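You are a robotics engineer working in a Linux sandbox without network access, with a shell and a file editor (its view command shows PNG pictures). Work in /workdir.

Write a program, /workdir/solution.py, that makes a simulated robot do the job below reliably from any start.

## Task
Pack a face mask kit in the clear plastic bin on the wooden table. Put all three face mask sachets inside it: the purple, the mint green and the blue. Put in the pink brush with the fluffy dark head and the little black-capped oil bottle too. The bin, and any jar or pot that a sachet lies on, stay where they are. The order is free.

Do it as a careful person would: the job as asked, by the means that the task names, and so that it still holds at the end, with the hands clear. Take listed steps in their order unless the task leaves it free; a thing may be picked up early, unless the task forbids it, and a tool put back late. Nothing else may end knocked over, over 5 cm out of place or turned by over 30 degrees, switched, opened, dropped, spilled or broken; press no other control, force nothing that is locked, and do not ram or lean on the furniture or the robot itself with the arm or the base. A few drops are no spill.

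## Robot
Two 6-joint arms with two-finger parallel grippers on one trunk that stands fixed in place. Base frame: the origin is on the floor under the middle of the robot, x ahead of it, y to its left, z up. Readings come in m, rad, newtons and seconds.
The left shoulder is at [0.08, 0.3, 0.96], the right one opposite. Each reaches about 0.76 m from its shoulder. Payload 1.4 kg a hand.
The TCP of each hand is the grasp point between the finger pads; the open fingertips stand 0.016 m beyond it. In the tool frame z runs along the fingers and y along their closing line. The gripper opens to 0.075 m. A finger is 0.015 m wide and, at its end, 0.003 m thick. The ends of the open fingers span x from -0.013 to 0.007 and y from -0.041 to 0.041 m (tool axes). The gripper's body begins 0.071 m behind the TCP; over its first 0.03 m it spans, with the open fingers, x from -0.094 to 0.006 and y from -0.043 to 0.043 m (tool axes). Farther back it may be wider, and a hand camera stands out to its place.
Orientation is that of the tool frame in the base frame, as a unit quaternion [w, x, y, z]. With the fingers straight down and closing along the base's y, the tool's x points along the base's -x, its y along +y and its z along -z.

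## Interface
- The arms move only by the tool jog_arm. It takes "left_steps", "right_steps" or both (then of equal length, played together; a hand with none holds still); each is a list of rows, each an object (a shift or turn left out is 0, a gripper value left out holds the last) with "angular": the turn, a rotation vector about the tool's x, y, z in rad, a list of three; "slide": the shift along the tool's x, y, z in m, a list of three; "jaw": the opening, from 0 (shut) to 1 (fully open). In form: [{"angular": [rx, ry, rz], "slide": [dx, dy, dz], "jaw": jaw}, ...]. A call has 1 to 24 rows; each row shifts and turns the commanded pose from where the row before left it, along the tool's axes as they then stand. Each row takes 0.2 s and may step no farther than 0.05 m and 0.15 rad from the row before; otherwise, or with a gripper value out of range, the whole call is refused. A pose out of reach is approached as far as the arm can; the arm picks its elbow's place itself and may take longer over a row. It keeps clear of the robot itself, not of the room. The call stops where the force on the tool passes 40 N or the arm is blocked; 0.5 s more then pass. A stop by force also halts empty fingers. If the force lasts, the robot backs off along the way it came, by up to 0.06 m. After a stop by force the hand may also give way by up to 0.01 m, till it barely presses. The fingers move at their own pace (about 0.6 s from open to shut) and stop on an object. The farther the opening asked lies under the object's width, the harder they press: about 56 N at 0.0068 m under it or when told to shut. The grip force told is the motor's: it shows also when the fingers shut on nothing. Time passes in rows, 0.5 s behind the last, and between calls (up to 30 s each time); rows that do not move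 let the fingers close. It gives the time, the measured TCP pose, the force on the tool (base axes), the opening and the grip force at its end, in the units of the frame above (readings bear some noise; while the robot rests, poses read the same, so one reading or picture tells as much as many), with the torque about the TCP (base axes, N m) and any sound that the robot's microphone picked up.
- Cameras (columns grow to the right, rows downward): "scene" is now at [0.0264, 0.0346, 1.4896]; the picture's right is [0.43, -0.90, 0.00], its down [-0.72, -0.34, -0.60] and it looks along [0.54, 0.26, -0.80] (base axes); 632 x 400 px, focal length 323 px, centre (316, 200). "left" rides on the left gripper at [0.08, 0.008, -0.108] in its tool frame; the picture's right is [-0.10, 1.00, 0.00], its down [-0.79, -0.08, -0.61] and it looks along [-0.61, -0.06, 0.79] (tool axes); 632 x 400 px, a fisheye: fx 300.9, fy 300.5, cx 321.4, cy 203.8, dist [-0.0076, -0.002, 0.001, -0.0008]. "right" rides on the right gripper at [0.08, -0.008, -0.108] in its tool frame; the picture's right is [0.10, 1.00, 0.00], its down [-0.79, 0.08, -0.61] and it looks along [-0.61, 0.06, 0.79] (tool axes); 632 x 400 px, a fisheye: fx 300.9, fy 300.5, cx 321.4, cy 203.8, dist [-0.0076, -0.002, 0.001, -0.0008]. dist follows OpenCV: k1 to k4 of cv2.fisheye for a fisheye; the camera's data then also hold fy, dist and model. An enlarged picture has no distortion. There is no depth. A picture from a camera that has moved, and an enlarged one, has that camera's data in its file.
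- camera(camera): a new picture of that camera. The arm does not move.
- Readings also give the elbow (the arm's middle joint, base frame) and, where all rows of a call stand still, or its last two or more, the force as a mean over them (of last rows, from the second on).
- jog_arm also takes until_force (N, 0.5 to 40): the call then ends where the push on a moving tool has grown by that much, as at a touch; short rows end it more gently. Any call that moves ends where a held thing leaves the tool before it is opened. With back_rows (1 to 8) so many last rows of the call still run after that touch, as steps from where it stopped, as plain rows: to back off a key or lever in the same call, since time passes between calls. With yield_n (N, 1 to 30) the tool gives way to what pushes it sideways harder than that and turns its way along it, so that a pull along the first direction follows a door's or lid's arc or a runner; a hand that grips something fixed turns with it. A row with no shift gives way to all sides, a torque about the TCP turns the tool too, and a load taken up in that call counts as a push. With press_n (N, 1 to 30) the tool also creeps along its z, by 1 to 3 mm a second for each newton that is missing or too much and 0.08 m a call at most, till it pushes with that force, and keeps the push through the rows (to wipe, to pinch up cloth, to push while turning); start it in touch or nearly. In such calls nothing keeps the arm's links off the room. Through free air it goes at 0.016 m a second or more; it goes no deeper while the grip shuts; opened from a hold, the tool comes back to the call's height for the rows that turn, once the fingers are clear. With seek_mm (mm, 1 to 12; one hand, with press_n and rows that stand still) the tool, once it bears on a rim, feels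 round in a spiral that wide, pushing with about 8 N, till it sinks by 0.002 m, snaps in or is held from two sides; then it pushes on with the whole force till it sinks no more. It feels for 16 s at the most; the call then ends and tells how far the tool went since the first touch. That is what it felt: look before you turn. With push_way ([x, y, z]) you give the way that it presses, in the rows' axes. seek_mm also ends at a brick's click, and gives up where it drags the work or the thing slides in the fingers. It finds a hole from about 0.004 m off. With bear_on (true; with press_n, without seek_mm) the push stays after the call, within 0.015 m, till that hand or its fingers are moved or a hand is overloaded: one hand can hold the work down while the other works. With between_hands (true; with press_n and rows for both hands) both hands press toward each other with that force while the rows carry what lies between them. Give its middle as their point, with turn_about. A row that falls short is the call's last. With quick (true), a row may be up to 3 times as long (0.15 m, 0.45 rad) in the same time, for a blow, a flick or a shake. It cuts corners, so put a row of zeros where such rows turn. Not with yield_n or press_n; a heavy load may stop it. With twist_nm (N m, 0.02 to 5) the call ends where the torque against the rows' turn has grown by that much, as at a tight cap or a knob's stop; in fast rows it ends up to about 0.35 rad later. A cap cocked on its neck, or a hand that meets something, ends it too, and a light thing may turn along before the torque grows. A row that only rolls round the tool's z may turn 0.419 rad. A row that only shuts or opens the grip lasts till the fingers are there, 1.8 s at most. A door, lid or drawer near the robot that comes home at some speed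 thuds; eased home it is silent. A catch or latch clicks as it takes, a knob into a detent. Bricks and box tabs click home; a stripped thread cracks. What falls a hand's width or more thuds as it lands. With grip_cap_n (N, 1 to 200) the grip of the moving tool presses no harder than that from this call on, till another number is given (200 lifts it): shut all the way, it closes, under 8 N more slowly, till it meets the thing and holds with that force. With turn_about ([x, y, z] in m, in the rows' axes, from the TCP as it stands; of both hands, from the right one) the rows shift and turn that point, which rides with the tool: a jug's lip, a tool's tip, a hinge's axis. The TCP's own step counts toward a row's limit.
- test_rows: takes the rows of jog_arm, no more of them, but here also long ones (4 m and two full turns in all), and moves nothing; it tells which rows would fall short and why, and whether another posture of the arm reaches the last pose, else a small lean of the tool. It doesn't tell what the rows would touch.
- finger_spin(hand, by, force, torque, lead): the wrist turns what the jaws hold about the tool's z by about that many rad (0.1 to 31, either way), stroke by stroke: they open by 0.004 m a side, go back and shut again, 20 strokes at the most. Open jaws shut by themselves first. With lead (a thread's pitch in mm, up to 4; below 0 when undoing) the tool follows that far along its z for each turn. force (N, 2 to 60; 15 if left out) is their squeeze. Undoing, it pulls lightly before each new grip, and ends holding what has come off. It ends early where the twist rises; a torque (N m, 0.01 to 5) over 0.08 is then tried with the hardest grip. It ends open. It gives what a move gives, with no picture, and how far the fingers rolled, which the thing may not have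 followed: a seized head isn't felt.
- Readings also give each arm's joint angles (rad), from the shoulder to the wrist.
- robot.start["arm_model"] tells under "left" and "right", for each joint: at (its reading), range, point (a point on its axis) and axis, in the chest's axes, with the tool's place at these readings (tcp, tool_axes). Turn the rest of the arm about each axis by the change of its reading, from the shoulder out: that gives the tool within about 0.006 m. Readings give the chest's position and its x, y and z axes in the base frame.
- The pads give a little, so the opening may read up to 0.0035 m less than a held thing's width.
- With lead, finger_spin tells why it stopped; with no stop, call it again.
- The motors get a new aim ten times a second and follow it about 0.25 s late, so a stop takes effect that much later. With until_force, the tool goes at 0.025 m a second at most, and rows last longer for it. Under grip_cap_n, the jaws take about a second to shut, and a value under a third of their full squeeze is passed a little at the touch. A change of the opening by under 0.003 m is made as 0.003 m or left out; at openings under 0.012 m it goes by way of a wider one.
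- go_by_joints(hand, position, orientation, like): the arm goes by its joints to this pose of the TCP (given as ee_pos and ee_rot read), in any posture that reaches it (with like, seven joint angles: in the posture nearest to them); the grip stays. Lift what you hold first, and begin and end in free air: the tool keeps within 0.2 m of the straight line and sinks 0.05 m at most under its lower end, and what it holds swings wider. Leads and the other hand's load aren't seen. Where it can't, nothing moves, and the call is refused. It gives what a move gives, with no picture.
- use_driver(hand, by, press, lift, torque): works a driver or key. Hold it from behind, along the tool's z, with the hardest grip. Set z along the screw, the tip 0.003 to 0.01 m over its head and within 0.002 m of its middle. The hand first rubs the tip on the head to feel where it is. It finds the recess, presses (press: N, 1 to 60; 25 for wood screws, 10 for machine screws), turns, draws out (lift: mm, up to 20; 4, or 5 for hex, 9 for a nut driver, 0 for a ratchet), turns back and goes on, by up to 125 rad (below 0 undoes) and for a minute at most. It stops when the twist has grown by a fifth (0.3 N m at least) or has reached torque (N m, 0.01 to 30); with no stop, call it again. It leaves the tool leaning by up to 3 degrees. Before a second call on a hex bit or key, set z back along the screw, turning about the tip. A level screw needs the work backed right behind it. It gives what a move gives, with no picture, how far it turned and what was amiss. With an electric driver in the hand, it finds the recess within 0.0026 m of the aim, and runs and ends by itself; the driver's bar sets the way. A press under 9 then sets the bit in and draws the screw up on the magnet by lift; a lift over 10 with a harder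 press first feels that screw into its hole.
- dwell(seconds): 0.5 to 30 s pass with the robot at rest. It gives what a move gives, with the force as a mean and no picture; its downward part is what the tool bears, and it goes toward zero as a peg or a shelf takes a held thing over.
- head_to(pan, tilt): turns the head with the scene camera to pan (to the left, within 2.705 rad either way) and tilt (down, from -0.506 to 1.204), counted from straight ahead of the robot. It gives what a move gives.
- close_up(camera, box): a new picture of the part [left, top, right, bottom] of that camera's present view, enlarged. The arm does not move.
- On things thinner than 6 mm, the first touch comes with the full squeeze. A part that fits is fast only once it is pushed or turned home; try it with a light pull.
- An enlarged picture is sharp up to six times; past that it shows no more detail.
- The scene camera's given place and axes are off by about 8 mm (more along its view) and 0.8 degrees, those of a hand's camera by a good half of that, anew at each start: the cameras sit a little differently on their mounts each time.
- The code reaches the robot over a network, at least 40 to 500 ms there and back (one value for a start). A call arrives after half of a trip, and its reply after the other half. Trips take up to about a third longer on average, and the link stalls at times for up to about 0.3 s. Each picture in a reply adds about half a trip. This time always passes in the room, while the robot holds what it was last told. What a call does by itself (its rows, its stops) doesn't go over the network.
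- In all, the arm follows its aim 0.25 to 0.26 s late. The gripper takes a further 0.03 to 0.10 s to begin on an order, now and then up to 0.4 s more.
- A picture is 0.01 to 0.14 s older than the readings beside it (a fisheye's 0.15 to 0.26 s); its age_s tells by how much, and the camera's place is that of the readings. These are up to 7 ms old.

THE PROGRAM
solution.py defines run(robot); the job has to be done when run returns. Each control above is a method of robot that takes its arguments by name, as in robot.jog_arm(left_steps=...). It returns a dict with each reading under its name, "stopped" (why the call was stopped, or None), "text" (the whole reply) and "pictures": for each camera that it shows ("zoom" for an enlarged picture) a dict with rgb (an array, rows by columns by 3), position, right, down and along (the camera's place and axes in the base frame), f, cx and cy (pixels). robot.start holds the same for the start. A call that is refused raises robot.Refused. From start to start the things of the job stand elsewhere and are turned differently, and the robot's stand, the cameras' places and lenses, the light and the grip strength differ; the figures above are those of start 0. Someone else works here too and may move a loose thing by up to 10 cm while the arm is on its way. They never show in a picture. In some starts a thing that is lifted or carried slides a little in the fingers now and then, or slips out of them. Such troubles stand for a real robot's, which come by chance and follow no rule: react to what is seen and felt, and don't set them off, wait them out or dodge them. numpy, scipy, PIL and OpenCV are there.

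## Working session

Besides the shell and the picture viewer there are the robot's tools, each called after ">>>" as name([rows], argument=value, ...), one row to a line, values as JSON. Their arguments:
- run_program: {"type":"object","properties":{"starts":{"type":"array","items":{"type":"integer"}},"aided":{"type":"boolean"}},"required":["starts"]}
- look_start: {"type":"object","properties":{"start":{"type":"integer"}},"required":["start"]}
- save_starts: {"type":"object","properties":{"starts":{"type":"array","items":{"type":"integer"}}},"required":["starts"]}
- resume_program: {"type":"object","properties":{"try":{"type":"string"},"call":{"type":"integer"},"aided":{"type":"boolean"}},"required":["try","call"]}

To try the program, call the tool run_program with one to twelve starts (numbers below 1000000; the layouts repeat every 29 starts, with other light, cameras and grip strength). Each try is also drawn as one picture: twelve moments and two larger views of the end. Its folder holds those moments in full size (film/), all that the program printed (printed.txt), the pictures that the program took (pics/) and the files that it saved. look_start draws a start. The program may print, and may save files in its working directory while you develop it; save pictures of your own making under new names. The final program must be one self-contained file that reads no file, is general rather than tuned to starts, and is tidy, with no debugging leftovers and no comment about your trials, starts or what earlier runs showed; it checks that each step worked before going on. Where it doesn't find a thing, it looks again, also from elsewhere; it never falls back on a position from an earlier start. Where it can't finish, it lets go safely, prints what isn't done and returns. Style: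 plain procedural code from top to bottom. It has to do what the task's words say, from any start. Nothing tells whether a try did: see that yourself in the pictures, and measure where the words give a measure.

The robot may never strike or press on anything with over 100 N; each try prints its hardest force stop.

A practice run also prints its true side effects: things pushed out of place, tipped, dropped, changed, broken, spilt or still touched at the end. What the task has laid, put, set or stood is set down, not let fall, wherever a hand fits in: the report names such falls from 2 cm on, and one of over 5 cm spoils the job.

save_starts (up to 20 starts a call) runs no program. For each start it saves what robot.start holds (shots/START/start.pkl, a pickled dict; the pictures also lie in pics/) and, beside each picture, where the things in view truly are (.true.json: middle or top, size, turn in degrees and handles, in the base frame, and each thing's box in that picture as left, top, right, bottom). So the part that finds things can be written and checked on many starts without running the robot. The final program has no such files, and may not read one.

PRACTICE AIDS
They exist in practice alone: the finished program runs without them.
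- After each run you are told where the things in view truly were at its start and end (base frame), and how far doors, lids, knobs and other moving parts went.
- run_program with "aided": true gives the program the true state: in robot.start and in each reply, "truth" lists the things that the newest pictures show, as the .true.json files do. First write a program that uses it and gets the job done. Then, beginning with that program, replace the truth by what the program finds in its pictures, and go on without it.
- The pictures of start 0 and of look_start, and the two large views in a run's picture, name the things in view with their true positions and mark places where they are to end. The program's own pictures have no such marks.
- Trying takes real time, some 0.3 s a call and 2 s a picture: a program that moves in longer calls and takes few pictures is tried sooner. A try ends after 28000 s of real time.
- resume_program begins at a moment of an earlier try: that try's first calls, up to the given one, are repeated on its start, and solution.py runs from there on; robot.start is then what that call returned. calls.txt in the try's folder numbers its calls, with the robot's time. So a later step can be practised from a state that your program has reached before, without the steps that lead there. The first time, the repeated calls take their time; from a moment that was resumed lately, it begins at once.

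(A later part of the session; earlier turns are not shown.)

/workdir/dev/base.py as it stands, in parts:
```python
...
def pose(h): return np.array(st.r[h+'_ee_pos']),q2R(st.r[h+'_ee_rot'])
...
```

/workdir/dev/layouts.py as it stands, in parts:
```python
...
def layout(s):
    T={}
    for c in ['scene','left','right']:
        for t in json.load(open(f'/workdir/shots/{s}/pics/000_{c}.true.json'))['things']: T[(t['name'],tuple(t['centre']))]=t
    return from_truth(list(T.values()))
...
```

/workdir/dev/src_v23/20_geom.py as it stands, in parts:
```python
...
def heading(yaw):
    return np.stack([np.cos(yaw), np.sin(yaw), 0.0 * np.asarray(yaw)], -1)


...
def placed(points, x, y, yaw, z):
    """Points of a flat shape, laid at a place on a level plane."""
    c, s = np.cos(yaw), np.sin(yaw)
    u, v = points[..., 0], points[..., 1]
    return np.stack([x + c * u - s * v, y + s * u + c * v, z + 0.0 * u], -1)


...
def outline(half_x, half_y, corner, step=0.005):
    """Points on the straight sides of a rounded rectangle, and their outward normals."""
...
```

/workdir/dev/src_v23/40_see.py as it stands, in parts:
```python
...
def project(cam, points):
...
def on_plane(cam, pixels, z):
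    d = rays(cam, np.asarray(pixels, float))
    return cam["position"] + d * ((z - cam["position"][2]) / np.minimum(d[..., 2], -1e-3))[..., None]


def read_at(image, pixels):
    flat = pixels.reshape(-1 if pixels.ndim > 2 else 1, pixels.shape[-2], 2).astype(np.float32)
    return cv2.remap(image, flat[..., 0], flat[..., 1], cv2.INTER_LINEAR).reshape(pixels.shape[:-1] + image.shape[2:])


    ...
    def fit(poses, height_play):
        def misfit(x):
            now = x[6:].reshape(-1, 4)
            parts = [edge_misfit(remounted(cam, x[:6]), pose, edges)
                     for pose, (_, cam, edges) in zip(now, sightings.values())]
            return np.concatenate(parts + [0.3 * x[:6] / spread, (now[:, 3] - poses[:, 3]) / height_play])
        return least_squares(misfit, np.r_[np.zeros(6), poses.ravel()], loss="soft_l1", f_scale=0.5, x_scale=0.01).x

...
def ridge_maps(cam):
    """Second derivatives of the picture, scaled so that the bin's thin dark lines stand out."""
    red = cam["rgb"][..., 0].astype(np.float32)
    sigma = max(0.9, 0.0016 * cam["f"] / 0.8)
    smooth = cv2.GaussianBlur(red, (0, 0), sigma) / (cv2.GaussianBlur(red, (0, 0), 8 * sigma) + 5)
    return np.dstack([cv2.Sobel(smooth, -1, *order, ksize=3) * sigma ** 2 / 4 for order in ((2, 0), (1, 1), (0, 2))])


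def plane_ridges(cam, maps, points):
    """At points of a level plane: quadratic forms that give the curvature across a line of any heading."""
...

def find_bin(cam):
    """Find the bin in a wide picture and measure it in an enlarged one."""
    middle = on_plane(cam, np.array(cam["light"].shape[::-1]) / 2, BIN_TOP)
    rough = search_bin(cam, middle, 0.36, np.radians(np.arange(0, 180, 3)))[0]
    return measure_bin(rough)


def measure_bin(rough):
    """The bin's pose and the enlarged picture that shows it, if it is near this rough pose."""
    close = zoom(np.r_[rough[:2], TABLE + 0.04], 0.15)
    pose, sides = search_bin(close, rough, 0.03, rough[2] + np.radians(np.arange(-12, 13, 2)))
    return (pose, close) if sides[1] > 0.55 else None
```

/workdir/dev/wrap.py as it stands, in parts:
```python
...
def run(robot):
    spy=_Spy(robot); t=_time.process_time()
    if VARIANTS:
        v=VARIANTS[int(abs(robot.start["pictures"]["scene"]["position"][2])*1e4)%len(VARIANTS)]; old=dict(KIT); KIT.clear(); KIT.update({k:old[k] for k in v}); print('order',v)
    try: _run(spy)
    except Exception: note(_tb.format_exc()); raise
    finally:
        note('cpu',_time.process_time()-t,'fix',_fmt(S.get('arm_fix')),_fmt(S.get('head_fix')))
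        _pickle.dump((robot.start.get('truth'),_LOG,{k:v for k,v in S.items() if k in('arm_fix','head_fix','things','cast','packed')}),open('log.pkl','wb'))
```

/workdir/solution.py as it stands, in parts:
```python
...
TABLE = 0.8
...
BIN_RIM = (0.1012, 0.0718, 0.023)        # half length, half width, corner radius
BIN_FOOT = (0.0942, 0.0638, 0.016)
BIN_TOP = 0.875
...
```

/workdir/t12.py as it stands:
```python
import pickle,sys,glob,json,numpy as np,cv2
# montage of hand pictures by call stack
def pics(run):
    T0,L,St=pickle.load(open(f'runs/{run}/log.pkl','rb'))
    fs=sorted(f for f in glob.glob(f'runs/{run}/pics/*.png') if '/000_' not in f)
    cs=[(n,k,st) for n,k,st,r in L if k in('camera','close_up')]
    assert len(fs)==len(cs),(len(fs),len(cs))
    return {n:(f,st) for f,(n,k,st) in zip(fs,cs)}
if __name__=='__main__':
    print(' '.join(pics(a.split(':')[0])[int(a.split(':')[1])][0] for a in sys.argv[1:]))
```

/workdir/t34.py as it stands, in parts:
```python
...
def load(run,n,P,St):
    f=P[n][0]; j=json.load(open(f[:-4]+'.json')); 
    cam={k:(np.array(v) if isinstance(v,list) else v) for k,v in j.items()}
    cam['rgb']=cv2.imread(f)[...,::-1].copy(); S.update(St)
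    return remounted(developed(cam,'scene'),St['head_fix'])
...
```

```bash
cd /workdir; cat > dev/newbin.py <<'EOF'
def line_strength(curve, metric, yaw):
    """From -1 to 1: how much of a dark line runs through each point in this heading."""
    def across(form):
        return np.float32(np.cos(yaw) ** 2) * form[0] + np.float32(np.sin(2 * yaw)) * form[1] \
            + np.float32(np.sin(yaw) ** 2) * form[2]
    return np.tanh(across(curve) / (0.03 * across(metric) + 1e-9))


def bin_parts(half_x, half_y, corner):
    """Points and their headings, on each of the four sides and the four corners of a rounded rectangle."""
    points, normals = outline(half_x, half_y, corner, 0.004)
    parts = [(points[(normals == side).all(1)], np.pi / 2 * abs(side[0])) for side in ((1, 0), (0, 1), (-1, 0), (0, -1))]
    for k in range(4):
        angles = (k + np.linspace(0.1, 0.9, 7)) * np.pi / 2
        out = heading(angles)[:, :2]
        parts.append((np.sign(out) * [half_x - corner, half_y - corner] + corner * out, angles + np.pi / 2))
    return parts


def bin_lines(cam, maps, pose):
    """The line strength on the rim's sides, the rim's corners and the foot's sides."""
    strengths = []
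    for parts, z in ((bin_parts(*BIN_RIM), BIN_TOP - 0.001), (bin_parts(*BIN_FOOT)[:4], TABLE + 0.0015)):
        for points, turn in parts:
            strengths.append(line_strength(*plane_ridges(cam, maps, placed(points, *pose, z)), pose[2] + turn).mean())
    return np.array(strengths)
EOF
cat > t36.py <<'EOF'
import glob,pickle,time,sys
for f in sorted(glob.glob('src/*.py')): exec(open(f).read())
exec(open('dev/newbin.py').read())
np.set_printoptions(precision=2,suppress=True,linewidth=200)
D=pickle.load(open('bins.pkl','rb'))
for run,n,cam,prev,got in D:
    if prev is not None and np.linalg.norm((prev-got)[:2])>0.004:
        maps=ridge_maps(cam)
        print(run,n,np.round((got-prev)*[1e3,1e3,57],1)); print('   ',bin_lines(cam,maps,prev)); print('   ',bin_lines(cam,maps,got))
EOF
python3 t36.py | head -90
```

```text
020_start2913 171 [ 2.5  7.8 -0.6]
    [ 0.94  0.76  0.23  0.62  0.99 -0.14  0.99  0.56 -0.8   0.22  0.01 -0.47]
    [-0.3   0.79  0.64  0.59 -0.37  0.33 -0.04  0.28  0.49  0.54  0.72 -0.52]
020_start2913 173 [-2.9 -7.6  0.2]
    [-0.28  0.79  0.66  0.63 -0.34  0.28  0.03  0.96  0.47  0.6   0.7  -0.57]
    [ 0.96  0.77  0.25  0.69  0.96 -0.1   0.99  0.16 -0.8   0.66 -0.16 -0.5 ]
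020_start2913 203 [ 2.1  6.8 -1.2]
    [ 0.71  0.55  0.42  0.95  0.99  0.25  0.99  0.77 -0.62  0.43 -0.22 -0.31]
    [-0.44  0.6   0.51  0.92 -0.49  0.31 -0.39 -0.01  0.59  0.61  0.85 -0.23]
020_start2913 219 [-2.2 -7.2  0.9]
    [-0.55  0.62  0.61  0.97 -0.42  0.24 -0.19 -0.53  0.25  0.04  0.8  -0.22]
    [ 0.97  0.64  0.32  0.99  0.99  0.42  0.99  0.99 -0.44  0.25 -0.25 -0.24]
020_start2975 78 [-4.7 -0.1  0.6]
    [-0.05  0.81  0.56  0.41  0.    0.68  0.98  0.02  0.02 -0.16 -0.83  0.38]
    [ 0.18  0.86  0.68  0.46 -0.06 -0.12 -0.76  0.02 -0.03 -0.16  0.06  0.38]
020_start2975 81 [-9.6 -1.6 -1.3]
    [ 0.15  0.38  0.66  0.55  0.01 -0.06 -0.78  0.01  0.02 -0.1  -0.01  0.39]
    [ 0.1   0.69  0.93  0.4  -0.02  0.19 -0.2  -0.1  -0.07 -0.09  0.02  0.42]
020_start2975 83 [4.4 3.5 4. ]
    [-0.05  0.26  0.94  0.43  0.1  -0.02 -0.24 -0.28  0.09 -0.05 -0.03  0.27]
    [ 0.43  0.32  0.3   0.3  -0.    0.18 -0.2  -0.19 -0.06  0.05  0.15  0.22]
020_start2975 88 [158.3   5.3  16.7]
    [ 0.51  0.14  0.    0.04 -0.06  0.    0.   -0.07 -0.06  0.09  0.    0.04]
    [0.38 0.68 0.06 0.18 0.11 0.22 0.04 0.16 0.07 0.58 0.15 0.01]
020_start2975 94 [-148.4   -7.3  -19.9]
    [ 0.    0.01 -0.04  0.02  0.   -0.12  0.06  0.    0.    0.01 -0.04 -0.14]
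    [ 0.96  1.    0.43  1.    0.99  0.96  0.97  0.96  0.81  0.9  -0.84  0.75]
020_start2975 97 [-9.  -1.2 -1.1]
    [-0.03  0.7   0.45  0.38  0.01  0.69  0.99  0.11  0.03 -0.11 -0.82  0.38]
    [ 0.11  0.61  0.49  0.51  0.    0.21 -0.19 -0.1   0.07 -0.02  0.26  0.41]
020_start2975 100 [9.1 0.5 0.1]
    [-0.    0.35  0.5   0.51 -0.02  0.17 -0.21  0.14  0.   -0.04  0.25  0.35]
    [ 0.06  0.34  0.62  0.51  0.09  0.76  0.96 -0.12 -0.06 -0.01 -0.9   0.3 ]
020_start2975 125 [-24.2  -1.6  -0.8]
    [ 0.35  0.37  0.08  0.98 -0.38  0.62  0.68  0.35 -0.26  0.04  0.08  0.09]
    [ 0.33  0.38  0.37  0.83 -0.15  0.02  0.09  0.25  0.73 -0.17  0.06  0.26]
020_start2975 128 [17.9  1.5  0.8]
    [0.31 0.12 0.41 0.83 0.36 0.04 0.12 0.28 0.33 0.01 0.04 0.13]
    [ 0.27  0.27  0.53  0.99 -0.2  -0.48 -0.57  0.11  0.42  0.07  0.3  -0.09]
020_start2975 139 [6.  0.6 0.4]
    [ 0.25  0.99  0.49  0.92 -0.27 -0.41 -0.58  0.21 -0.16  0.33  0.31  0.32]
    [ 0.81  0.99  0.16  0.97  0.86  0.7   0.75  0.48  0.26  0.32 -0.32  0.26]
020_start2975 144 [-6.2 -0.4 -0.2]
    [ 0.19  0.41  0.15  0.98 -0.    0.73  0.71  0.46 -0.27  0.01 -0.18  0.08]
    [ 0.12  0.44  0.47  0.98 -0.26 -0.44 -0.58  0.16  0.39 -0.03  0.29  0.14]
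020_start2975 156 [-4.   0.8  0.1]
    [-0.27  1.    0.64  0.97 -0.23 -0.33 -0.62  0.22 -0.47 -0.11  0.07  0.29]
    [ 0.4   0.91  0.49  0.98  0.01 -0.03 -0.41  0.12  0.06  0.56  0.36  0.12]
020_start2975 195 [27.9  2.6  0.4]
    [-0.07  0.95  0.46  0.49 -0.04 -0.06 -0.1  -0.44  0.03 -0.25  0.28 -0.32]
    [ 0.25  0.85  0.31  0.45 -0.09 -0.02  0.12  0.1   0.07 -0.14  0.25 -0.28]
020_start2975 198 [-33.   -2.3  -1.5]
    [ 0.25  0.86  0.36  0.45 -0.05  0.05  0.24  0.11  0.1  -0.14  0.29 -0.3 ]
    [ 0.08  0.82  0.94  0.59 -0.09  0.32 -0.05  0.05  0.13 -0.4  -0.   -0.32]
020_start2975 200 [ 5.  -0.1  1.1]
    [-0.08  0.83  0.94  0.5   0.03  0.31 -0.06 -0.43  0.05 -0.41 -0.01 -0.35]
    [ 0.13  0.96  0.5   0.47  0.05  0.03 -0.1   0.21 -0.06 -0.32  0.3  -0.37]
020_start2975 229 [-5.9 -0.5  0. ]
    [-0.24  0.97  0.5   0.88  0.03 -0.21 -0.05  0.23  0.55  0.29  0.34 -0.38]
    [ 0.27  0.91  0.92  0.83  0.31  0.06 -0.15  0.22 -0.14  0.31 -0.01 -0.38]
020_start2975 233 [ 5.8  0.4 -0.3]
    [ 0.07  0.35  0.9   0.62 -0.15  0.07 -0.15 -0.03 -0.16  0.07  0.02 -0.38]
    [-0.08  0.34  0.51  0.62  0.07 -0.13  0.01  0.04  0.66  0.03  0.37 -0.29]
020_start2975 236 [-41.9  67.7  -3. ]
    [-0.07  0.31  0.56  0.62  0.25 -0.12 -0.02 -0.02  0.68  0.09  0.37 -0.31]
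    [ 0.36  0.13  0.04  0.17  0.34  0.13 -0.07  0.08  0.19  0.04  0.02  0.09]
020_start2975 238 [145.5  24.    0.7]
    [ 0.34  0.14  0.    0.17  0.24  0.    0.    0.14  0.09 -0.04  0.    0.04]
    [ 0.39  0.77 -0.04  0.32 -0.26  0.24  0.46  0.02  0.08  0.14  0.25  0.27]
020_start2975 244 [-103.5  -91.5    2.6]
    [ 0.   -0.03 -0.09 -0.03  0.   -0.02  0.15  0.    0.01  0.02  0.08 -0.09]
    [ 0.43  0.97  0.47  0.89 -0.02 -0.15 -0.04  0.14  0.88  0.27  0.29 -0.21]
020_start3096 99 [-16.1  -5.8  -0. ]
    [ 0.2   1.   -0.24  0.97  1.    0.32  0.91  0.96  0.96 -0.03  0.39 -0.17]
    [ 0.02  0.88  0.88  0.77  0.21 -0.26 -0.13  0.3   0.74 -0.04  0.07 -0.09]
020_start3096 102 [14.7  5.2 -0.1]
    [-0.06  0.88  0.87  0.75  0.03 -0.3  -0.08  0.29  0.77  0.04  0.11 -0.1 ]
    [ 0.31  1.    0.25  0.94  0.76  0.58  0.14  0.98  0.59  0.07  0.05 -0.13]
020_start3247 80 [ -5.4 -10.1   0.3]
    [ 0.08  1.    0.87  0.37  1.    0.7   0.94  0.22  0.88  0.95 -0.33  0.23]
    [ 0.39  0.97  0.54  0.43  0.14  0.23 -0.02 -0.46 -0.02  0.85  0.    0.23]
020_start3247 82 [ 5.3  9.7 -0.1]
    [-0.08  0.98  0.52  0.39  0.15  0.25 -0.04  0.29 -0.11  0.84  0.    0.2 ]
    [ 0.1   1.    0.81  0.41  1.    0.67  0.88 -0.27  0.76  0.95  0.14  0.25]
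023_start5860 132 [-7.1  0.4 -0.3]
    [-0.    0.99  0.96  1.    0.93  0.93  0.96  0.79 -0.35  0.13  0.62  0.89]
    [ 0.81  0.99  0.49  0.99 -0.46 -0.01 -0.23 -0.14 -0.13  0.11  0.77  0.89]
023_start5860 186 [ 5.8 -0.1 -0.5]
    [-0.32  0.98  0.45  1.   -0.5  -0.06 -0.2  -0.14 -0.19  0.09  0.81  0.66]
    [ 0.33  0.98  0.98  0.94  0.96  0.95  1.    0.85 -0.08  0.06 -0.13  0.7 ]Exception ignored on flushing sys.stdout:
BrokenPipeError: [Errno 32] Broken pipe
```

```bash
cd /workdir; python3 - <<'EOF'
s=open('src/40_see.py').read()
i=s.index('def line_strength(')
j=s.index('def find_bin(')
new='''def line_strength(curve, metric, yaw):
    """From -1 to 1: how much of a dark line runs through each point in this heading."""
    mix = np.float32([np.cos(yaw) ** 2, np.sin(2 * yaw), np.sin(yaw) ** 2])
    bent, scale = [sum(part * weight for part, weight in zip(form, mix)) for form in (curve, metric)]
    return np.tanh(bent / (0.03 * scale + 1e-9))


def bin_lines(cam, maps, pose):
    """The line strength on the rim's four sides, on its four corners and on the foot's four sides."""
    def strength(points, turn, z):
        return line_strength(*plane_ridges(cam, maps, placed(points, *pose, z)), pose[2] + turn)

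    def sides(shape, z):
        points, normals = outline(*shape, 0.004)
        lines = strength(points, np.pi / 2 * normals[:, 0], z)
        return [lines[(normals == side).all(1)].mean() for side in ((1, 0), (0, 1), (-1, 0), (0, -1))]

    angles = (np.arange(4)[:, None] + np.linspace(0.1, 0.9, 7)) * np.pi / 2
    out = heading(angles)[..., :2]
    arcs = np.sign(out) * (np.array(BIN_RIM[:2]) - BIN_RIM[2]) + BIN_RIM[2] * out
    corners = strength(arcs, angles + np.pi / 2, BIN_TOP - 0.001).mean(1)
    return np.array([sides(BIN_RIM, BIN_TOP - 0.001), corners, sides(BIN_FOOT, TABLE + 0.0015)])


def bin_votes(levels, turned, yaw, step):
    """For each cell of a grid that is turned by yaw: how well a bin with its middle there meets dark lines."""
    score = 0
    for (half_x, half_y, corner), weight, forms in levels:
        for axis, (half, length) in enumerate(((half_y, half_x), (half_x, half_y))):
            line = read_at(line_strength(*forms, yaw + axis * np.pi / 2), turned)
            size = 2 * int((length - corner) / step) + 1
            line = cv2.blur(cv2.dilate(line, np.ones((1, 2) if axis else (2, 1))), (1, size) if axis else (size, 1))
            a, b = [np.roll(line, sign * round(half / step), axis) for sign in (1, -1)]
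            score = score + weight * (a + b + np.minimum(a, b))
    along, across = np.round((np.array(BIN_RIM[:2]) - 0.3 * BIN_RIM[2]) / step).astype(int)
    for slant in (1, -1):
        line = cv2.dilate(read_at(line_strength(*levels[0][2], yaw - slant * np.pi / 4), turned), np.ones((3, 3)))
        line = cv2.filter2D(line, -1, np.eye(5)[::-slant] / 5)
        score = score + sum(np.roll(line, (sign * slant * across, sign * along), (0, 1)) for sign in (1, -1))
    return score


def search_bin(cam, middle, radius, yaws):
    """The best fit of the bin's rim and foot round a place: its pose and the strength of its lines."""
    maps, step = ridge_maps(cam), 0.002
    cells = np.arange(-radius - 0.11, radius + 0.11, step)
    grid = np.dstack(np.meshgrid(cells, cells))
    levels = [(shape, weight, plane_ridges(cam, maps, placed(grid, middle[0], middle[1], 0, z)))
              for shape, z, weight in ((BIN_RIM, BIN_TOP - 0.001, 1), (BIN_FOOT, TABLE + 0.0015, 0.3))]
    found = []
    for yaw in yaws:
        turned = (placed(grid, -cells[0], -cells[0], yaw, 0)[..., :2] / step).astype(np.float32)
        score = np.where(np.hypot(grid[..., 0], grid[..., 1]) > radius, -9, bin_votes(levels, turned, yaw, step))
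        best = np.unravel_index(score.argmax(), score.shape)
        found.append((score[best], np.r_[placed(grid[best], middle[0], middle[1], yaw, 0)[:2], yaw]))
    simplex = np.vstack([np.zeros(3), np.diag([0.002, 0.002, 0.02])])
    fits = [minimize(lambda p: -bin_lines(cam, maps, p).sum(1) @ [1, 0.7, 0.3], pose, method="Nelder-Mead",
                     options={"initial_simplex": pose + simplex, "xatol": 2e-4, "fatol": 1e-3})
            for _, pose in sorted(found, key=lambda pair: -pair[0])[:3]]
    pose = min(fits, key=lambda fit: fit.fun).x
    return pose, bin_lines(cam, maps, pose)


'''
open('dev/newbin.py','w').write(new)
EOF
cat > t36.py <<'EOF'
import glob,pickle,time,sys
for f in sorted(glob.glob('src/*.py')): exec(open(f).read())
exec(open('dev/newbin.py').read())
np.set_printoptions(precision=2,suppress=True,linewidth=200)
D=pickle.load(open('bins.pkl','rb'))
from multiprocessing import Pool
def one(i):
    run,n,cam,prev,got=D[i]; rng=np.random.default_rng(i)
    rough=got+rng.uniform(-1,1,3)*[0.004,0.004,0.05]
    t=time.time()
    pose,lines=search_bin(cam,rough,0.035,rough[2]+np.radians(np.arange(-12,13,2)))
    return pose,lines,time.time()-t
R=Pool(2).map(one,range(len(D)))
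pickle.dump(R,open('binsR.pkl','wb'))
print('time',np.mean([r[2] for r in R]))
last=None
for (run,n,cam,prev,got),(pose,lines,_) in zip(D,R):
    if run[4:]=='start2975': continue
    q=np.sort(lines[:2].ravel())[::-1]
    if prev is not None and (np.linalg.norm((last-pose)[:2])>0.003 or q[:5].mean()<0.8):
        print(run,n,np.round((pose-last)*[1e3,1e3,57],1),lines.ravel())
    last=pose
EOF
OMP_NUM_THREADS=1 python3 t36.py | head -70
```

```text
time 1.0242580798676777
020_start2913 101 [ 0.3 -0.1 -0.1] [ 0.53  0.69  0.71  0.55  1.   -0.    0.95 -0.31  0.95  0.04 -0.04  0.9 ]
020_start2913 150 [-0.8  0.1 -0.2] [ 0.39  0.86  0.26  0.6   1.   -0.13  0.98 -0.35  0.51  0.47 -0.02 -0.74]
020_start2913 206 [-0.1 -0.3 -0.1] [ 0.43  0.58  0.44  0.96  1.    0.24  1.    0.13 -0.61  0.6  -0.34 -0.27]
020_start3066 182 [ 1.5 -0.2 -0.8] [ 0.88  0.03  0.26  0.44  0.99  0.3   0.99  0.05  0.48 -0.53  0.44  0.56]
020_start3217 100 [0.1 0.2 1.2] [ 0.38  0.63  0.72  0.69  1.    0.09  0.95  0.36  0.96 -0.34 -0.01  0.86]
020_start3217 148 [-0.5 -0.1 -0. ] [ 0.27  0.78  0.25 -0.08  1.    0.86  0.05  0.03  0.62  0.31  0.11  0.31]
020_start3247 111 [-0.1 -0.1 -0.2] [ 0.3   0.97  0.75  0.33  1.    0.28  0.93 -0.09  0.91  0.88  0.05 -0.03]
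023_start6086 66 [-59.3  41.4  -0.6] [0.94 0.99 0.97 0.99 0.88 1.   0.97 1.   0.89 0.8  0.95 0.93]
023_start6117 161 [-3.2  1.2 -1. ] [ 0.99  0.95  0.9   0.99  1.    0.98  1.    0.99  0.65  0.25 -0.05  0.72]
024_start8700 161 [-13.8 -16.3  -2. ] [ 0.99  0.99  0.01  1.    0.99  0.65  0.98  0.97  0.73 -0.47  0.4  -0.14]
024_start8701 118 [-1.6  2.8  0.1] [0.95 0.66 0.87 0.99 0.95 0.97 0.99 1.   0.32 0.6  0.62 0.63]
025_start8990 192 [-3.3 -0.9 -0.4] [0.97 1.   0.4  0.99 0.97 0.71 0.93 0.92 0.06 0.32 0.53 0.77]
025_start8994 67 [-47.3  34.5   5.5] [0.94 0.94 0.98 0.99 0.91 0.98 0.99 0.99 0.92 0.71 0.69 0.9 ]
025_start8994 199 [-3.7 -2.8 -0.6] [0.94 0.29 0.98 1.   0.87 0.87 1.   1.   0.64 0.53 0.2  0.17]
025_start9013 192 [-6.7  6.8 -1. ] [ 0.97  0.12  0.98  0.98  0.77  0.95  0.99  1.    0.01  0.77  0.94 -0.  ]
```

```bash
cd /workdir; cat > t37.py <<'EOF'
import glob,pickle,time,sys,os
from t34 import *
exec(open('dev/newbin.py').read())
np.set_printoptions(precision=2,suppress=True,linewidth=200)
D=pickle.load(open('bins.pkl','rb')); R=pickle.load(open('binsR.pkl','rb'))
from multiprocessing import Pool
idx=[i for i,d in enumerate(D) if not d[0].startswith('020')]
def stat(lines): return np.sort(lines[:2].ravel())[2:].mean()
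print('true',np.sort([stat(R[i][1]) for i in idx])[:10])
def neg(i):
    run,n,cam,prev,got=D[i]; rng=np.random.default_rng(i); a=rng.uniform(0,6.3); d=rng.uniform(0.04,0.1)
    rough=R[i][0]+[d*np.cos(a),d*np.sin(a),rng.uniform(-.2,.2)]
    pose,lines=search_bin(cam,rough,0.03,rough[2]+np.radians(np.arange(-12,13,2)))
    return stat(lines),np.linalg.norm((pose-R[i][0])[:2])
def wide(i):
    run,n,cam,prev,got=D[i]
    T0,L,St=pickle.load(open(f'runs/{run}/log.pkl','rb')); P=pics(run)
    m=max(k for k in P if k<n)
    if 'measure_bin' in P[m][1] or 'zoom' not in P[m][0]: return None
    cam=load(run,m,P,St); t=time.time()
    middle = on_plane(cam, np.array(cam["light"].shape[::-1]) / 2, BIN_TOP)
    pose,lines=search_bin(cam, middle, 0.36, np.radians(np.arange(0, 180, 3)))
    return run,m,np.linalg.norm((pose-R[i][0])[:2]),stat(lines),time.time()-t
with Pool(2) as p:
    N=np.array(p.map(neg,idx[::2])); print('neg',np.sort(N[N[:,1]>0.003,0])[-10:])
    W=[w for w in p.map(wide,idx[::2]) if w]
print(len(W),'time',np.mean([w[4] for w in W]),'bad',[w for w in W if w[2]>0.006], np.sort([w[3] for w in W])[:8])
EOF
OMP_NUM_THREADS=1 python3 t37.py
```

```text
true [0.85 0.87 0.88 0.88 0.89 0.9  0.91 0.91 0.91 0.91]
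neg [0.49 0.49 0.49 0.5  0.5  0.51 0.53 0.53 0.58 0.6 ]
103 time 7.948031654635679 bad [] [0.81 0.84 0.87 0.89 0.89 0.91 0.91 0.91]
```

```bash
cd /workdir; python3 - <<'EOF'
s=open('src/40_see.py').read()
i=s.index('def line_strength(')
j=s.index('def find_bin(')
s=s[:i]+open('dev/newbin.py').read()+s[j:]
s=s.replace('''    pose, sides = search_bin(close, rough, 0.03, rough[2] + np.radians(np.arange(-12, 13, 2)))
    return (pose, close) if sides[1] > 0.55 else None''','''    pose, lines = search_bin(close, rough, 0.03, rough[2] + np.radians(np.arange(-12, 13, 2)))
    return (pose, close) if np.sort(lines[:2].ravel())[2:].mean() > 0.7 else None''')
open('src/40_see.py','w').write(s)
EOF
cat > t38.py <<'EOF'
import glob,pickle,time,sys,os
from t34 import *
np.set_printoptions(precision=2,suppress=True,linewidth=200)
D=pickle.load(open('bins.pkl','rb')); R=pickle.load(open('binsR.pkl','rb'))
T=[];F=[];names=[]
rng=np.random.default_rng(0)
for run in sorted({d[0] for d in D if d[0][:3] in('023','024','025')}):
    T0,L,St=pickle.load(open(f'runs/{run}/log.pkl','rb')); P=pics(run)
    for m in P:
        if 'check_bin' in P[m][1] and 'zoom' in P[m][0]:
            i=max(i for i,d in enumerate(D) if d[0]==run and d[1]<m)
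            cam=load(run,m,P,St); maps=ridge_maps(cam); pose=R[i][0]
            T.append(bin_lines(cam,maps,pose)); names.append((run,m))
            for k in range(12):
                a=pose[2]+rng.choice([0,np.pi])+rng.normal()*0.03 if k<3 else rng.uniform(0,6.3); d=rng.uniform(0.015,0.1)
                F.append(bin_lines(cam,maps,pose+[d*np.cos(a),d*np.sin(a),rng.normal()*0.03]))
pickle.dump((np.array(T),np.array(F),names),open('chk.pkl','wb'))
EOF
OMP_NUM_THREADS=1 python3 t38.py; cat > t39.py <<'EOF'
import pickle,numpy as np
np.set_printoptions(precision=2,suppress=True,linewidth=200)
T,F,names=pickle.load(open('chk.pkl','rb')); print(len(T))
st={'old':lambda X:np.minimum(X[:,::2,0::2].max((1,2)),X[:,::2,1::2].max((1,2))),
 'corner':lambda X:X[:,1].max(1),
 'corner+side':lambda X:np.minimum(X[:,1].max(1),X[:,::2].max((1,2))),
 'top3':lambda X:np.sort(X.reshape(len(X),-1),1)[:,-3],
 'top3m':lambda X:np.sort(X.reshape(len(X),-1),1)[:,-3:].mean(1),
 'mix':lambda X:(np.maximum(X[:,::2,0::2].max((1,2)),0)+X[:,1].max(1)+X[:,::2,1::2].max((1,2)))/3,
 'cross':lambda X:np.minimum(np.maximum(X[:,::2,0::2].max((1,2)),X[:,1].max(1)),np.maximum(X[:,::2,1::2].max((1,2)),X[:,1].max(1)))}
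for k,f in st.items():
    t,n=f(T),f(F); print(k,np.sort(t)[:9],'| miss at .4 .5 .6 .7 .8',[(n>x).mean().round(3) for x in(.4,.5,.6,.7,.8)])
for i in np.argsort(st['corner'](T))[:6]: print(names[i],T[i].ravel())
EOF
python3 t39.py
```

```text
144
old [-0.09 -0.03  0.02  0.13  0.17  0.19  0.23  0.24  0.32] | miss at .4 .5 .6 .7 .8 [np.float64(0.042), np.float64(0.021), np.float64(0.007), np.float64(0.001), np.float64(0.001)]
corner [-0.17 -0.06 -0.04  0.09  0.74  0.8   0.81  0.88  0.88] | miss at .4 .5 .6 .7 .8 [np.float64(0.125), np.float64(0.069), np.float64(0.039), np.float64(0.017), np.float64(0.008)]
corner+side [-0.17 -0.06 -0.04  0.09  0.74  0.75  0.78  0.8   0.81] | miss at .4 .5 .6 .7 .8 [np.float64(0.045), np.float64(0.02), np.float64(0.008), np.float64(0.001), np.float64(0.0)]
top3 [0.   0.09 0.13 0.42 0.51 0.62 0.73 0.75 0.75] | miss at .4 .5 .6 .7 .8 [np.float64(0.053), np.float64(0.024), np.float64(0.01), np.float64(0.002), np.float64(0.001)]
top3m [0.19 0.3  0.36 0.75 0.77 0.81 0.81 0.82 0.83] | miss at .4 .5 .6 .7 .8 [np.float64(0.16), np.float64(0.081), np.float64(0.032), np.float64(0.01), np.float64(0.003)]
mix [0.12 0.17 0.18 0.27 0.66 0.71 0.72 0.73 0.73] | miss at .4 .5 .6 .7 .8 [np.float64(0.077), np.float64(0.026), np.float64(0.005), np.float64(0.002), np.float64(0.001)]
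cross [-0.06 -0.03  0.02  0.13  0.74  0.8   0.81  0.88  0.89] | miss at .4 .5 .6 .7 .8 [np.float64(0.159), np.float64(0.086), np.float64(0.045), np.float64(0.019), np.float64(0.008)]
('024_start8719', 177) [-0.34 -0.36  0.96  0.02 -0.36 -0.29 -0.26 -0.17  0.42 -0.23  0.88 -0.33]
('024_start8719', 147) [ 0.37 -0.4   0.   -0.11 -0.45 -0.25 -0.06 -0.19 -0.72 -0.09  0.71 -0.36]
('024_start8719', 96) [ 0.35 -0.52  0.09 -0.03 -0.42 -0.04 -0.26 -0.22 -0.86 -0.21  0.45 -0.39]
('024_start8719', 217) [-0.75 -0.4   0.13 -0.11 -0.23 -0.36  0.09 -0.33  0.31 -0.2   0.08  0.13]
('025_start8990', 173) [-0.19  1.    0.08  0.54  0.64  0.73  0.74 -0.33  0.24 -0.61 -0.86 -0.09]
('025_start8991', 156) [ 0.75  0.75  0.48  0.42  0.8   0.65  0.74 -0.06  0.33  0.5  -0.03 -0.71]
```

```bash
cd /workdir; grep -n -E "search_bin|check_bin|aim_head|still_there" runs/024_start8719/log.txt | cut -c1-170 | sed -n 1,40p
```

```text
4:#10 search_bin [] ([ 0.5642 -0.0515  2.8047], [0.63   0.9458 0.968  0.9987])
5:#11 search_bin [] ([ 0.5643 -0.0517  2.8036], [0.6339 0.9673 0.9896 0.9997])
21:#75 search_bin [] ([ 0.5642 -0.0517  2.8043], [0.6239 0.9654 0.992  0.9997])
46:#86 still_there ['bottle'] True
55:#96 FAILED the bin is not seen where it was in set_solid_down>check_bin>g>still_there
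56:#103 search_bin [] ([ 0.5643 -0.0517  2.8049], [0.6366 0.9645 0.9909 0.9997])
58:#107 still_there ['bin'] True
59:#129 search_bin [] ([ 0.563  -0.0525  2.8105], [0.5133 0.976  0.9921 0.9997])
72:#140 still_there ['blue'] True
76:#147 still_there ['bin'] False
77:#157 search_bin [] ([ 0.5643 -0.0528  2.8071], [0.2175 0.9379 0.9708 0.9997])
90:#168 still_there ['mint'] True
94:#177 FAILED the bin is not seen where it was in lay_sachet>check_bin>g>still_there
95:#184 search_bin [] ([ 0.5641 -0.0529  2.8062], [0.1195 0.9133 0.9586 0.9996])
97:#187 still_there ['bin'] True
98:#196 search_bin [] ([ 0.5637 -0.0531  2.8108], [0.7586 0.9665 0.9917 0.9995])
110:#207 still_there ['purple'] True
114:#217 still_there ['bin'] False
115:#228 search_bin [] ([ 0.5637 -0.0527  2.809 ], [0.6548 0.9601 0.9641 0.9996])
123:#233 FAILED the brush is not seen where it was in g>take_solid>g>still_there
124:#238 search_bin [] ([ 0.5635 -0.0526  2.8077], [0.6102 0.9545 0.9767 0.9995])
131:#243 still_there ['brush'] False
140:#256 still_there ['bin'] True
141:#276 search_bin [] ([ 0.5519 -0.0487  2.8105], [0.6038 0.6272 0.8596 0.954 ])
```

```bash
cd /workdir; cat > t40.py <<'EOF'
from t34 import *
run='024_start8719'
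T0,L,St=pickle.load(open(f'runs/{run}/log.pkl','rb')); P=pics(run); ims=[]
pose=np.array([0.5642,-0.0517,2.8043])
for n in (75,96,103,107,147,157):
    cam=load(run,n,P,St); print(n,P[n][1],cam['position'].round(4),cam['along'].round(4),round(cam['f']),cam['cx'],cam['cy'])
    im=cam['rgb'][...,::-1].copy(); im=np.clip(im*min(2.0,190/np.percentile(im,95)),0,255).astype(np.uint8).copy()
    for p in project(cam,placed(outline(*BIN_RIM,0.01)[0],*pose,BIN_TOP-0.001)): cv2.circle(im,tuple(np.round(p).astype(int)),1,(0,255,0),-1)
    im=cv2.resize(im,(632,400))[:,116:516].copy(); cv2.putText(im,f'#{n}',(4,16),0,0.55,(0,255,255),2); ims.append(im)
cv2.imwrite('m.png',np.vstack([np.hstack(ims[i:i+3]) for i in range(0,len(ims),3)]))
EOF
python3 t40.py
```

```text
75 g>survey>place_bin>measure_bin>zoom [0.0248 0.0256 1.503 ] [ 0.576   0.2129 -0.7893] 1071 -21.1 175.3
96 pack_solid>deliver>set_solid_down>check_bin>zoom [ 0.0255 -0.0275  1.5048] [ 0.5926 -0.2221 -0.7743] 1096 543.6 179.3
103 g>survey>place_bin>measure_bin>zoom [0.0248 0.0255 1.503 ] [ 0.5758  0.212  -0.7897] 1071 -21.1 175.3
107 pack_solid>deliver>set_solid_down>check_bin>zoom [0.0248 0.0255 1.503 ] [ 0.5758  0.212  -0.7897] 1071 -21.1 175.3
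147 pack_sachet>deliver>lay_sachet>check_bin>zoom [ 0.0253 -0.0275  1.5046] [ 0.5902 -0.2227 -0.7759] 1100 544.4 181.5
157 g>survey>place_bin>measure_bin>zoom [0.0249 0.0254 1.503 ] [ 0.5764  0.2112 -0.7894] 1071 -21.1 175.3
```

View /workdir/m.png

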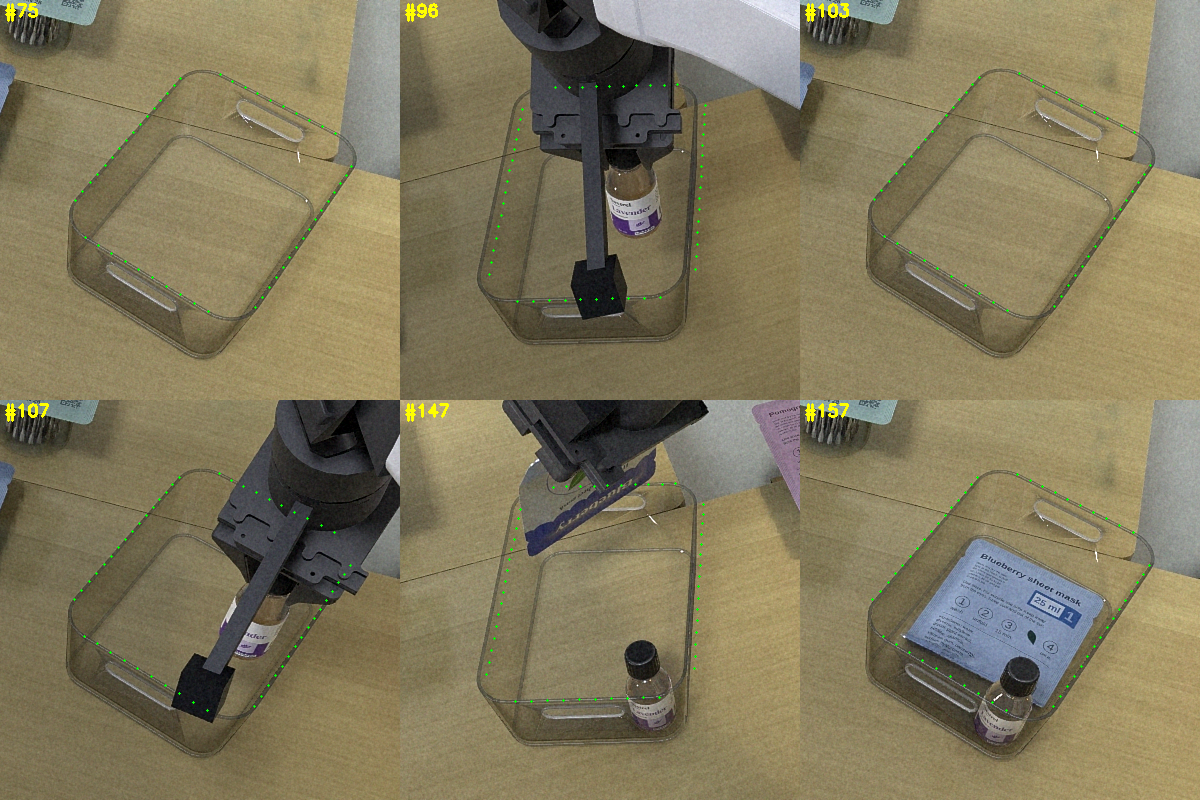

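```bash
cd /workdir; sed -n 1,22p runs/024_start8719/log.txt | cut -c1-200; python3 - <<'EOF'
from t34 import *
run='024_start8719'; P=pics(run)
ks=[n for n in sorted(P) if n<22]; print([(n,P[n][1][-40:]) for n in ks])
w=[n for n in ks if P[n][1].endswith('survey>zoom')]
ims=[cv2.resize(cv2.imread(P[n][0]),(632,400)) for n in [ks[0]]+w[:3]]
cv2.imwrite('m.png',np.vstack([np.hstack(ims[:2]),np.hstack(ims[2:4])]))
EOF
```

```text
#7 fit_sachet ['blue'] ([0.5741 0.1737 3.1314 0.8395], 0.9891)
#8 fit_sachet ['mint'] ([0.7535 0.1221 3.1318 0.8814], 1)
#9 fit_sachet ['purple'] ([ 0.6474 -0.2859  3.1321  0.8449], 0.9674)
#10 search_bin [] ([ 0.5642 -0.0515  2.8047], [0.63   0.9458 0.968  0.9987])
#11 search_bin [] ([ 0.5643 -0.0517  2.8036], [0.6339 0.9673 0.9896 0.9997])
#11 see_on_table ['bottle'] (0.5055, ([0.763  0.1201 0.816 ], [-0.8679 -0.4967  0.    ]))
#12 see_on_table ['bottle'] (0.4974, ([0.7472 0.0867 0.816 ], [-0.1656  0.9862  0.    ]))
#12 fit_sachet ['blue'] ([0.5699 0.1766 3.1319 0.856 ], 1)
#12 fit_sachet ['mint'] ([0.7489 0.1249 3.1307 0.898 ], 1)
#12 fit_sachet ['purple'] ([ 0.6449 -0.2836  3.1305  0.856 ], 0)
#12 see_on_table ['brush'] (0.9795, ([0.4286 0.2249 0.81  ], [-0.9976 -0.0699  0.065 ]))
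#15 see_on_table ['bottle'] (0, None)
#15 fit_sachet ['purple'] ([ 0.6449 -0.2836  3.1305  0.856 ], 0)
#18 see_on_table ['bottle'] (0.9316, ([ 0.4598 -0.2446  0.8415], [0. 0. 1.]))
#18 fit_sachet ['purple'] ([ 0.6492 -0.2764  3.129   0.856 ], 0.9891)
#19 fit_sachet ['purple'] ([ 0.6499 -0.277   3.1313  0.8547], 0.9783)
#19 fit_sachet ['purple'] ([ 0.6486 -0.2765  3.1312  0.856 ], 0.9783)
#19 survey [] ()
#44 fit_arm ['left'] 0.6028
#69 fit_arm ['right'] 0.7696
#75 search_bin [] ([ 0.5642 -0.0517  2.8043], [0.6239 0.9654 0.992  0.9997])
#75 see_on_table ['bottle'] (0.5268, ([0.7546 0.1297 0.816 ], [-0.5598 -0.8286  0.    ]))
[(6, 'run>prepare>first_look>aim_head'), (7, 'run>prepare>first_look>find_sachet>zoom'), (8, 'run>prepare>first_look>find_sachet>zoom'), (9, 'run>prepare>first_look>find_sachet>zoom'), (10, 'run>prepare>g>survey>zoom'), (11, 'rvey>place_bin>find_bin>measure_bin>zoom'), (12, 'prepare>g>survey>place_solid>zoom'), (14, 'run>prepare>g>survey>aim_head'), (15, 'run>prepare>g>survey>zoom'), (17, 'run>prepare>g>survey>aim_head'), (18, 'run>prepare>g>survey>zoom'), (19, 'g>survey>place_sachet>find_sachet>zoom')]
```

View /workdir/m.png

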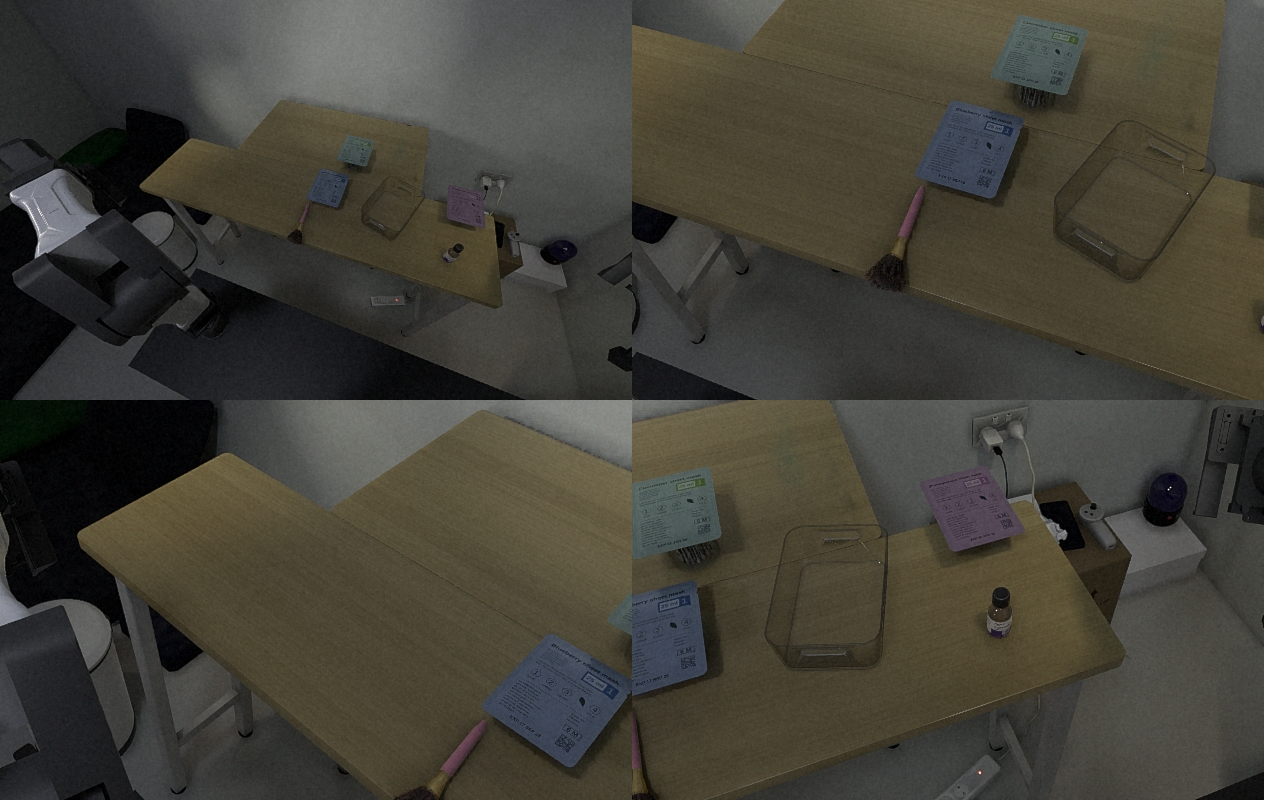

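```bash
cd /workdir; cat dev/layouts.py | head -40; cat dev/wrap.py | head -70
```

```text
import json,numpy as np
def layout(s):
    T={}
    for c in ['scene','left','right']:
        for t in json.load(open(f'/workdir/shots/{s}/pics/000_{c}.true.json'))['things']: T[(t['name'],tuple(t['centre']))]=t
    return from_truth(list(T.values()))
def from_truth(T):
    th={}
    P=min([t['centre'] for t in T if 'sachet' in t['name']],key=lambda c:c[1])
    for n,o in(('purple',(0,0,0.856)),('blue',(-0.08,0.46,0.856)),('mint',(0.1,0.41,0.898))):
        th[n]=np.array([P[0]+o[0],P[1]+o[1],0,o[2]]); th[n+' support']=np.array([P[0]+o[0],P[1]+o[1],o[2]-0.003])
    for t in T:
        c=t['centre']; a=np.radians(t.get('yaw',0))
        if 'bin' in t['name']: th['bin']=np.array([c[0],c[1],a+np.pi/2])
        if 'brush' in t['name']: th['brush']=(np.array([c[0],c[1],0.81]),np.array([np.cos(a),np.sin(a),0.07]))
        if 'bottle' in t['name']: th['bottle']=(np.array([c[0],c[1],0.8415]),np.array([0,0,1.]))
    return th


# ---- development only: log calls and truth
import pickle as _pickle, time as _time, traceback as _tb
_LOG=[]
VARIANTS=[]
_out=open('log.txt','w')
def note(*a):
    _out.write(' '.join((np.array2string(v,precision=4,suppress_small=True,max_line_width=400) if isinstance(v,np.ndarray) else f'{v:.4g}' if isinstance(v,float) else str(v)) for v in a)+'\n'); _out.flush()
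class _Spy:
    def __init__(s,r): s._r=r; s.start=r.start; s.Refused=r.Refused; s.n=0; s.last={}
    def __getattr__(s,k):
        f=getattr(s._r,k)
        def g(**kw):
            r=f(**kw); s.n+=1
            st=[fr.name for fr in _tb.extract_stack()[:-1]]; st=st[st.index('run')+1:] if 'run' in st else st
            _LOG.append((s.n,k,'>'.join(st[-5:]),{a:b for a,b in r.items() if a not in('pictures','text')}))
            ex=[l for l in r['text'].split('\n') if not l.startswith(('left_','right_','clock','chest','head','left joints','right joints','taken')) and 'times; it has' not in l]
            if ex or r['stopped']: note(f'#{s.n}',k,'>'.join(st[-4:]),r.get('clock'),r['stopped'],ex)
            return r
        return g
def _trace(name,show=lambda a,r:r):
    f=globals().get(name)
    if f is None: return
    def g(*a,**k):
        r=f(*a,**k); note(f'#{S["robot"].n}',name,[v for v in a if isinstance(v,str)],np.array2string(np.array(r),precision=4,suppress_small=True) if isinstance(r,(float,np.ndarray)) else _fmt(show(a,r))); return r
    globals()[name]=g
def _fmt(v):
    if isinstance(v,(tuple,list)): return '('+', '.join(map(_fmt,v))+')'
    if isinstance(v,dict): return '{'+', '.join(f'{k}:{_fmt(x)}' for k,x in v.items() if k not in('points',))+'}'
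    if isinstance(v,np.ndarray): return np.array2string(v,precision=4,suppress_small=True,max_line_width=400) if v.size<20 else '[..]'
    return f'{v:.4g}' if isinstance(v,float) else str(v)
_trace('fit_arm',lambda a,r:(r,))
_trace('fit_sachet',lambda a,r:r[:2])
for _n in ('search_bin','see_on_table','see_in_bin','best_lay_','plan_sachet','plan_solid','floor_change','still_there','survey','make_way','overhang','held_pose','see_loose_sachet'): _trace(_n)
_trace('take_solid'); _trace('take_sachet')
def _finit(s,*a):
    Exception.__init__(s,*a); note(f'#{S["robot"].n} FAILED',*a,'in','>'.join([f.name for f in _tb.extract_stack()[:-1]][-4:]))
Failed.__init__=_finit
_run=run
def run(robot):
    spy=_Spy(robot); t=_time.process_time()
    if VARIANTS:
        v=VARIANTS[int(abs(robot.start["pictures"]["scene"]["position"][2])*1e4)%len(VARIANTS)]; old=dict(KIT); KIT.clear(); KIT.update({k:old[k] for k in v}); print('order',v)
    try: _run(spy)
    except Exception: note(_tb.format_exc()); raise
    finally:
        note('cpu',_time.process_time()-t,'fix',_fmt(S.get('arm_fix')),_fmt(S.get('head_fix')))
        _pickle.dump((robot.start.get('truth'),_LOG,{k:v for k,v in S.items() if k in('arm_fix','head_fix','things','cast','packed')}),open('log.pkl','wb'))
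```

```bash
cd /workdir; python3 - <<'EOF'
import sys; sys.path.insert(0,'dev')
from layouts import *
for s in range(29):
    th=layout(s); m=np.mean([th[n][:2] for n in('purple','blue','mint')],0)
    print(s,m.round(2),'bin',(th['bin'][:2]-m).round(2),'brush',(th['brush'][0][:2]-m).round(2) if 'brush' in th else None,'bottle',(th['bottle'][0][:2]-m).round(2) if 'bottle' in th else None)
EOF
```

```text
0 [0.62 0.27] bin [-0.15 -0.1 ] brush [-0.22  0.29] bottle [-0.2  -0.26]
1 [0.62 0.25] bin [ 0.01 -0.1 ] brush [-0.21  0.24] bottle [-0.2  -0.26]
2 [0.57 0.06] bin [-0.17 -0.09] brush [-0.21  0.08] bottle [-0.2  -0.26]
3 [0.67 0.24] bin [-0.13 -0.08] brush [-0.2   0.14] bottle [-0.2  -0.26]
4 [0.57 0.11] bin [-0.03 -0.09] brush [-0.18  0.15] bottle [-0.2  -0.26]
5 [0.62 0.25] bin [-0.08 -0.1 ] brush [-0.18  0.05] bottle [-0.2  -0.26]
6 [0.62 0.14] bin [-0.16 -0.1 ] brush [-0.22  0.19] bottle [-0.2  -0.26]
7 [0.57 0.26] bin [-0.18 -0.1 ] brush [-0.2   0.21] bottle [-0.2  -0.26]
8 [0.62 0.28] bin [-0.04 -0.11] brush [-0.23  0.11] bottle [-0.2  -0.26]
9 [0.62 0.3 ] bin [-0.02 -0.08] brush [-0.18  0.17] bottle [-0.2  -0.26]
10 [0.63 0.11] bin [-0.14 -0.08] brush [-0.18  0.24] bottle [-0.2  -0.26]
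11 [0.67 0.27] bin [-0.2  -0.06] brush [-0.19  0.19] bottle [-0.2  -0.26]
12 [0.56 0.06] bin [-0.06 -0.01] brush [-0.16  0.26] bottle [-0.2  -0.26]
13 [0.62 0.27] bin [-0.02 -0.09] brush [-0.21  0.1 ] bottle [-0.2  -0.26]
14 [0.62 0.27] bin [-0.01 -0.07] brush [-0.26  0.28] bottle [-0.2  -0.26]
15 [0.62 0.24] bin [-0.09 -0.04] brush [-0.17  0.29] bottle [-0.2  -0.26]
16 [0.62 0.19] bin [-0.23 -0.11] brush [-0.25  0.14] bottle [-0.2  -0.26]
17 [0.57 0.14] bin [-0.21 -0.06] brush [-0.18  0.18] bottle [-0.2  -0.26]
18 [0.62 0.21] bin [-0.13 -0.07] brush [-0.17  0.21] bottle [-0.2  -0.26]
19 [0.67 0.01] bin [-0.09 -0.06] brush [-0.23  0.22] bottle [-0.2  -0.26]
20 [0.62 0.31] bin [-0.07 -0.08] brush [-0.23  0.09] bottle [-0.2  -0.26]
21 [0.62 0.14] bin [-0.14 -0.06] brush [-0.19  0.24] bottle [-0.2  -0.26]
22 [0.62 0.28] bin [-0.09 -0.08] brush [-0.23  0.27] bottle [-0.2  -0.26]
23 [0.62 0.22] bin [-0.05 -0.06] brush [-0.26  0.19] bottle [-0.2  -0.26]
24 [0.62 0.12] bin [-0.16 -0.07] brush [-0.23  0.22] bottle [-0.2  -0.26]
25 [0.57 0.06] bin [-0.01 -0.07] brush [-0.21  0.17] bottle [-0.2  -0.26]
26 [0.62 0.33] bin [-0.06 -0.01] brush [-0.2   0.13] bottle [-0.2  -0.26]
27 [0.62 0.25] bin [-0.03 -0.1 ] brush [-0.24  0.23] bottle [-0.2  -0.26]
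28 [0.62 0.28] bin [-0.22 -0.05] brush [-0.24  0.31] bottle [-0.2  -0.26]
```

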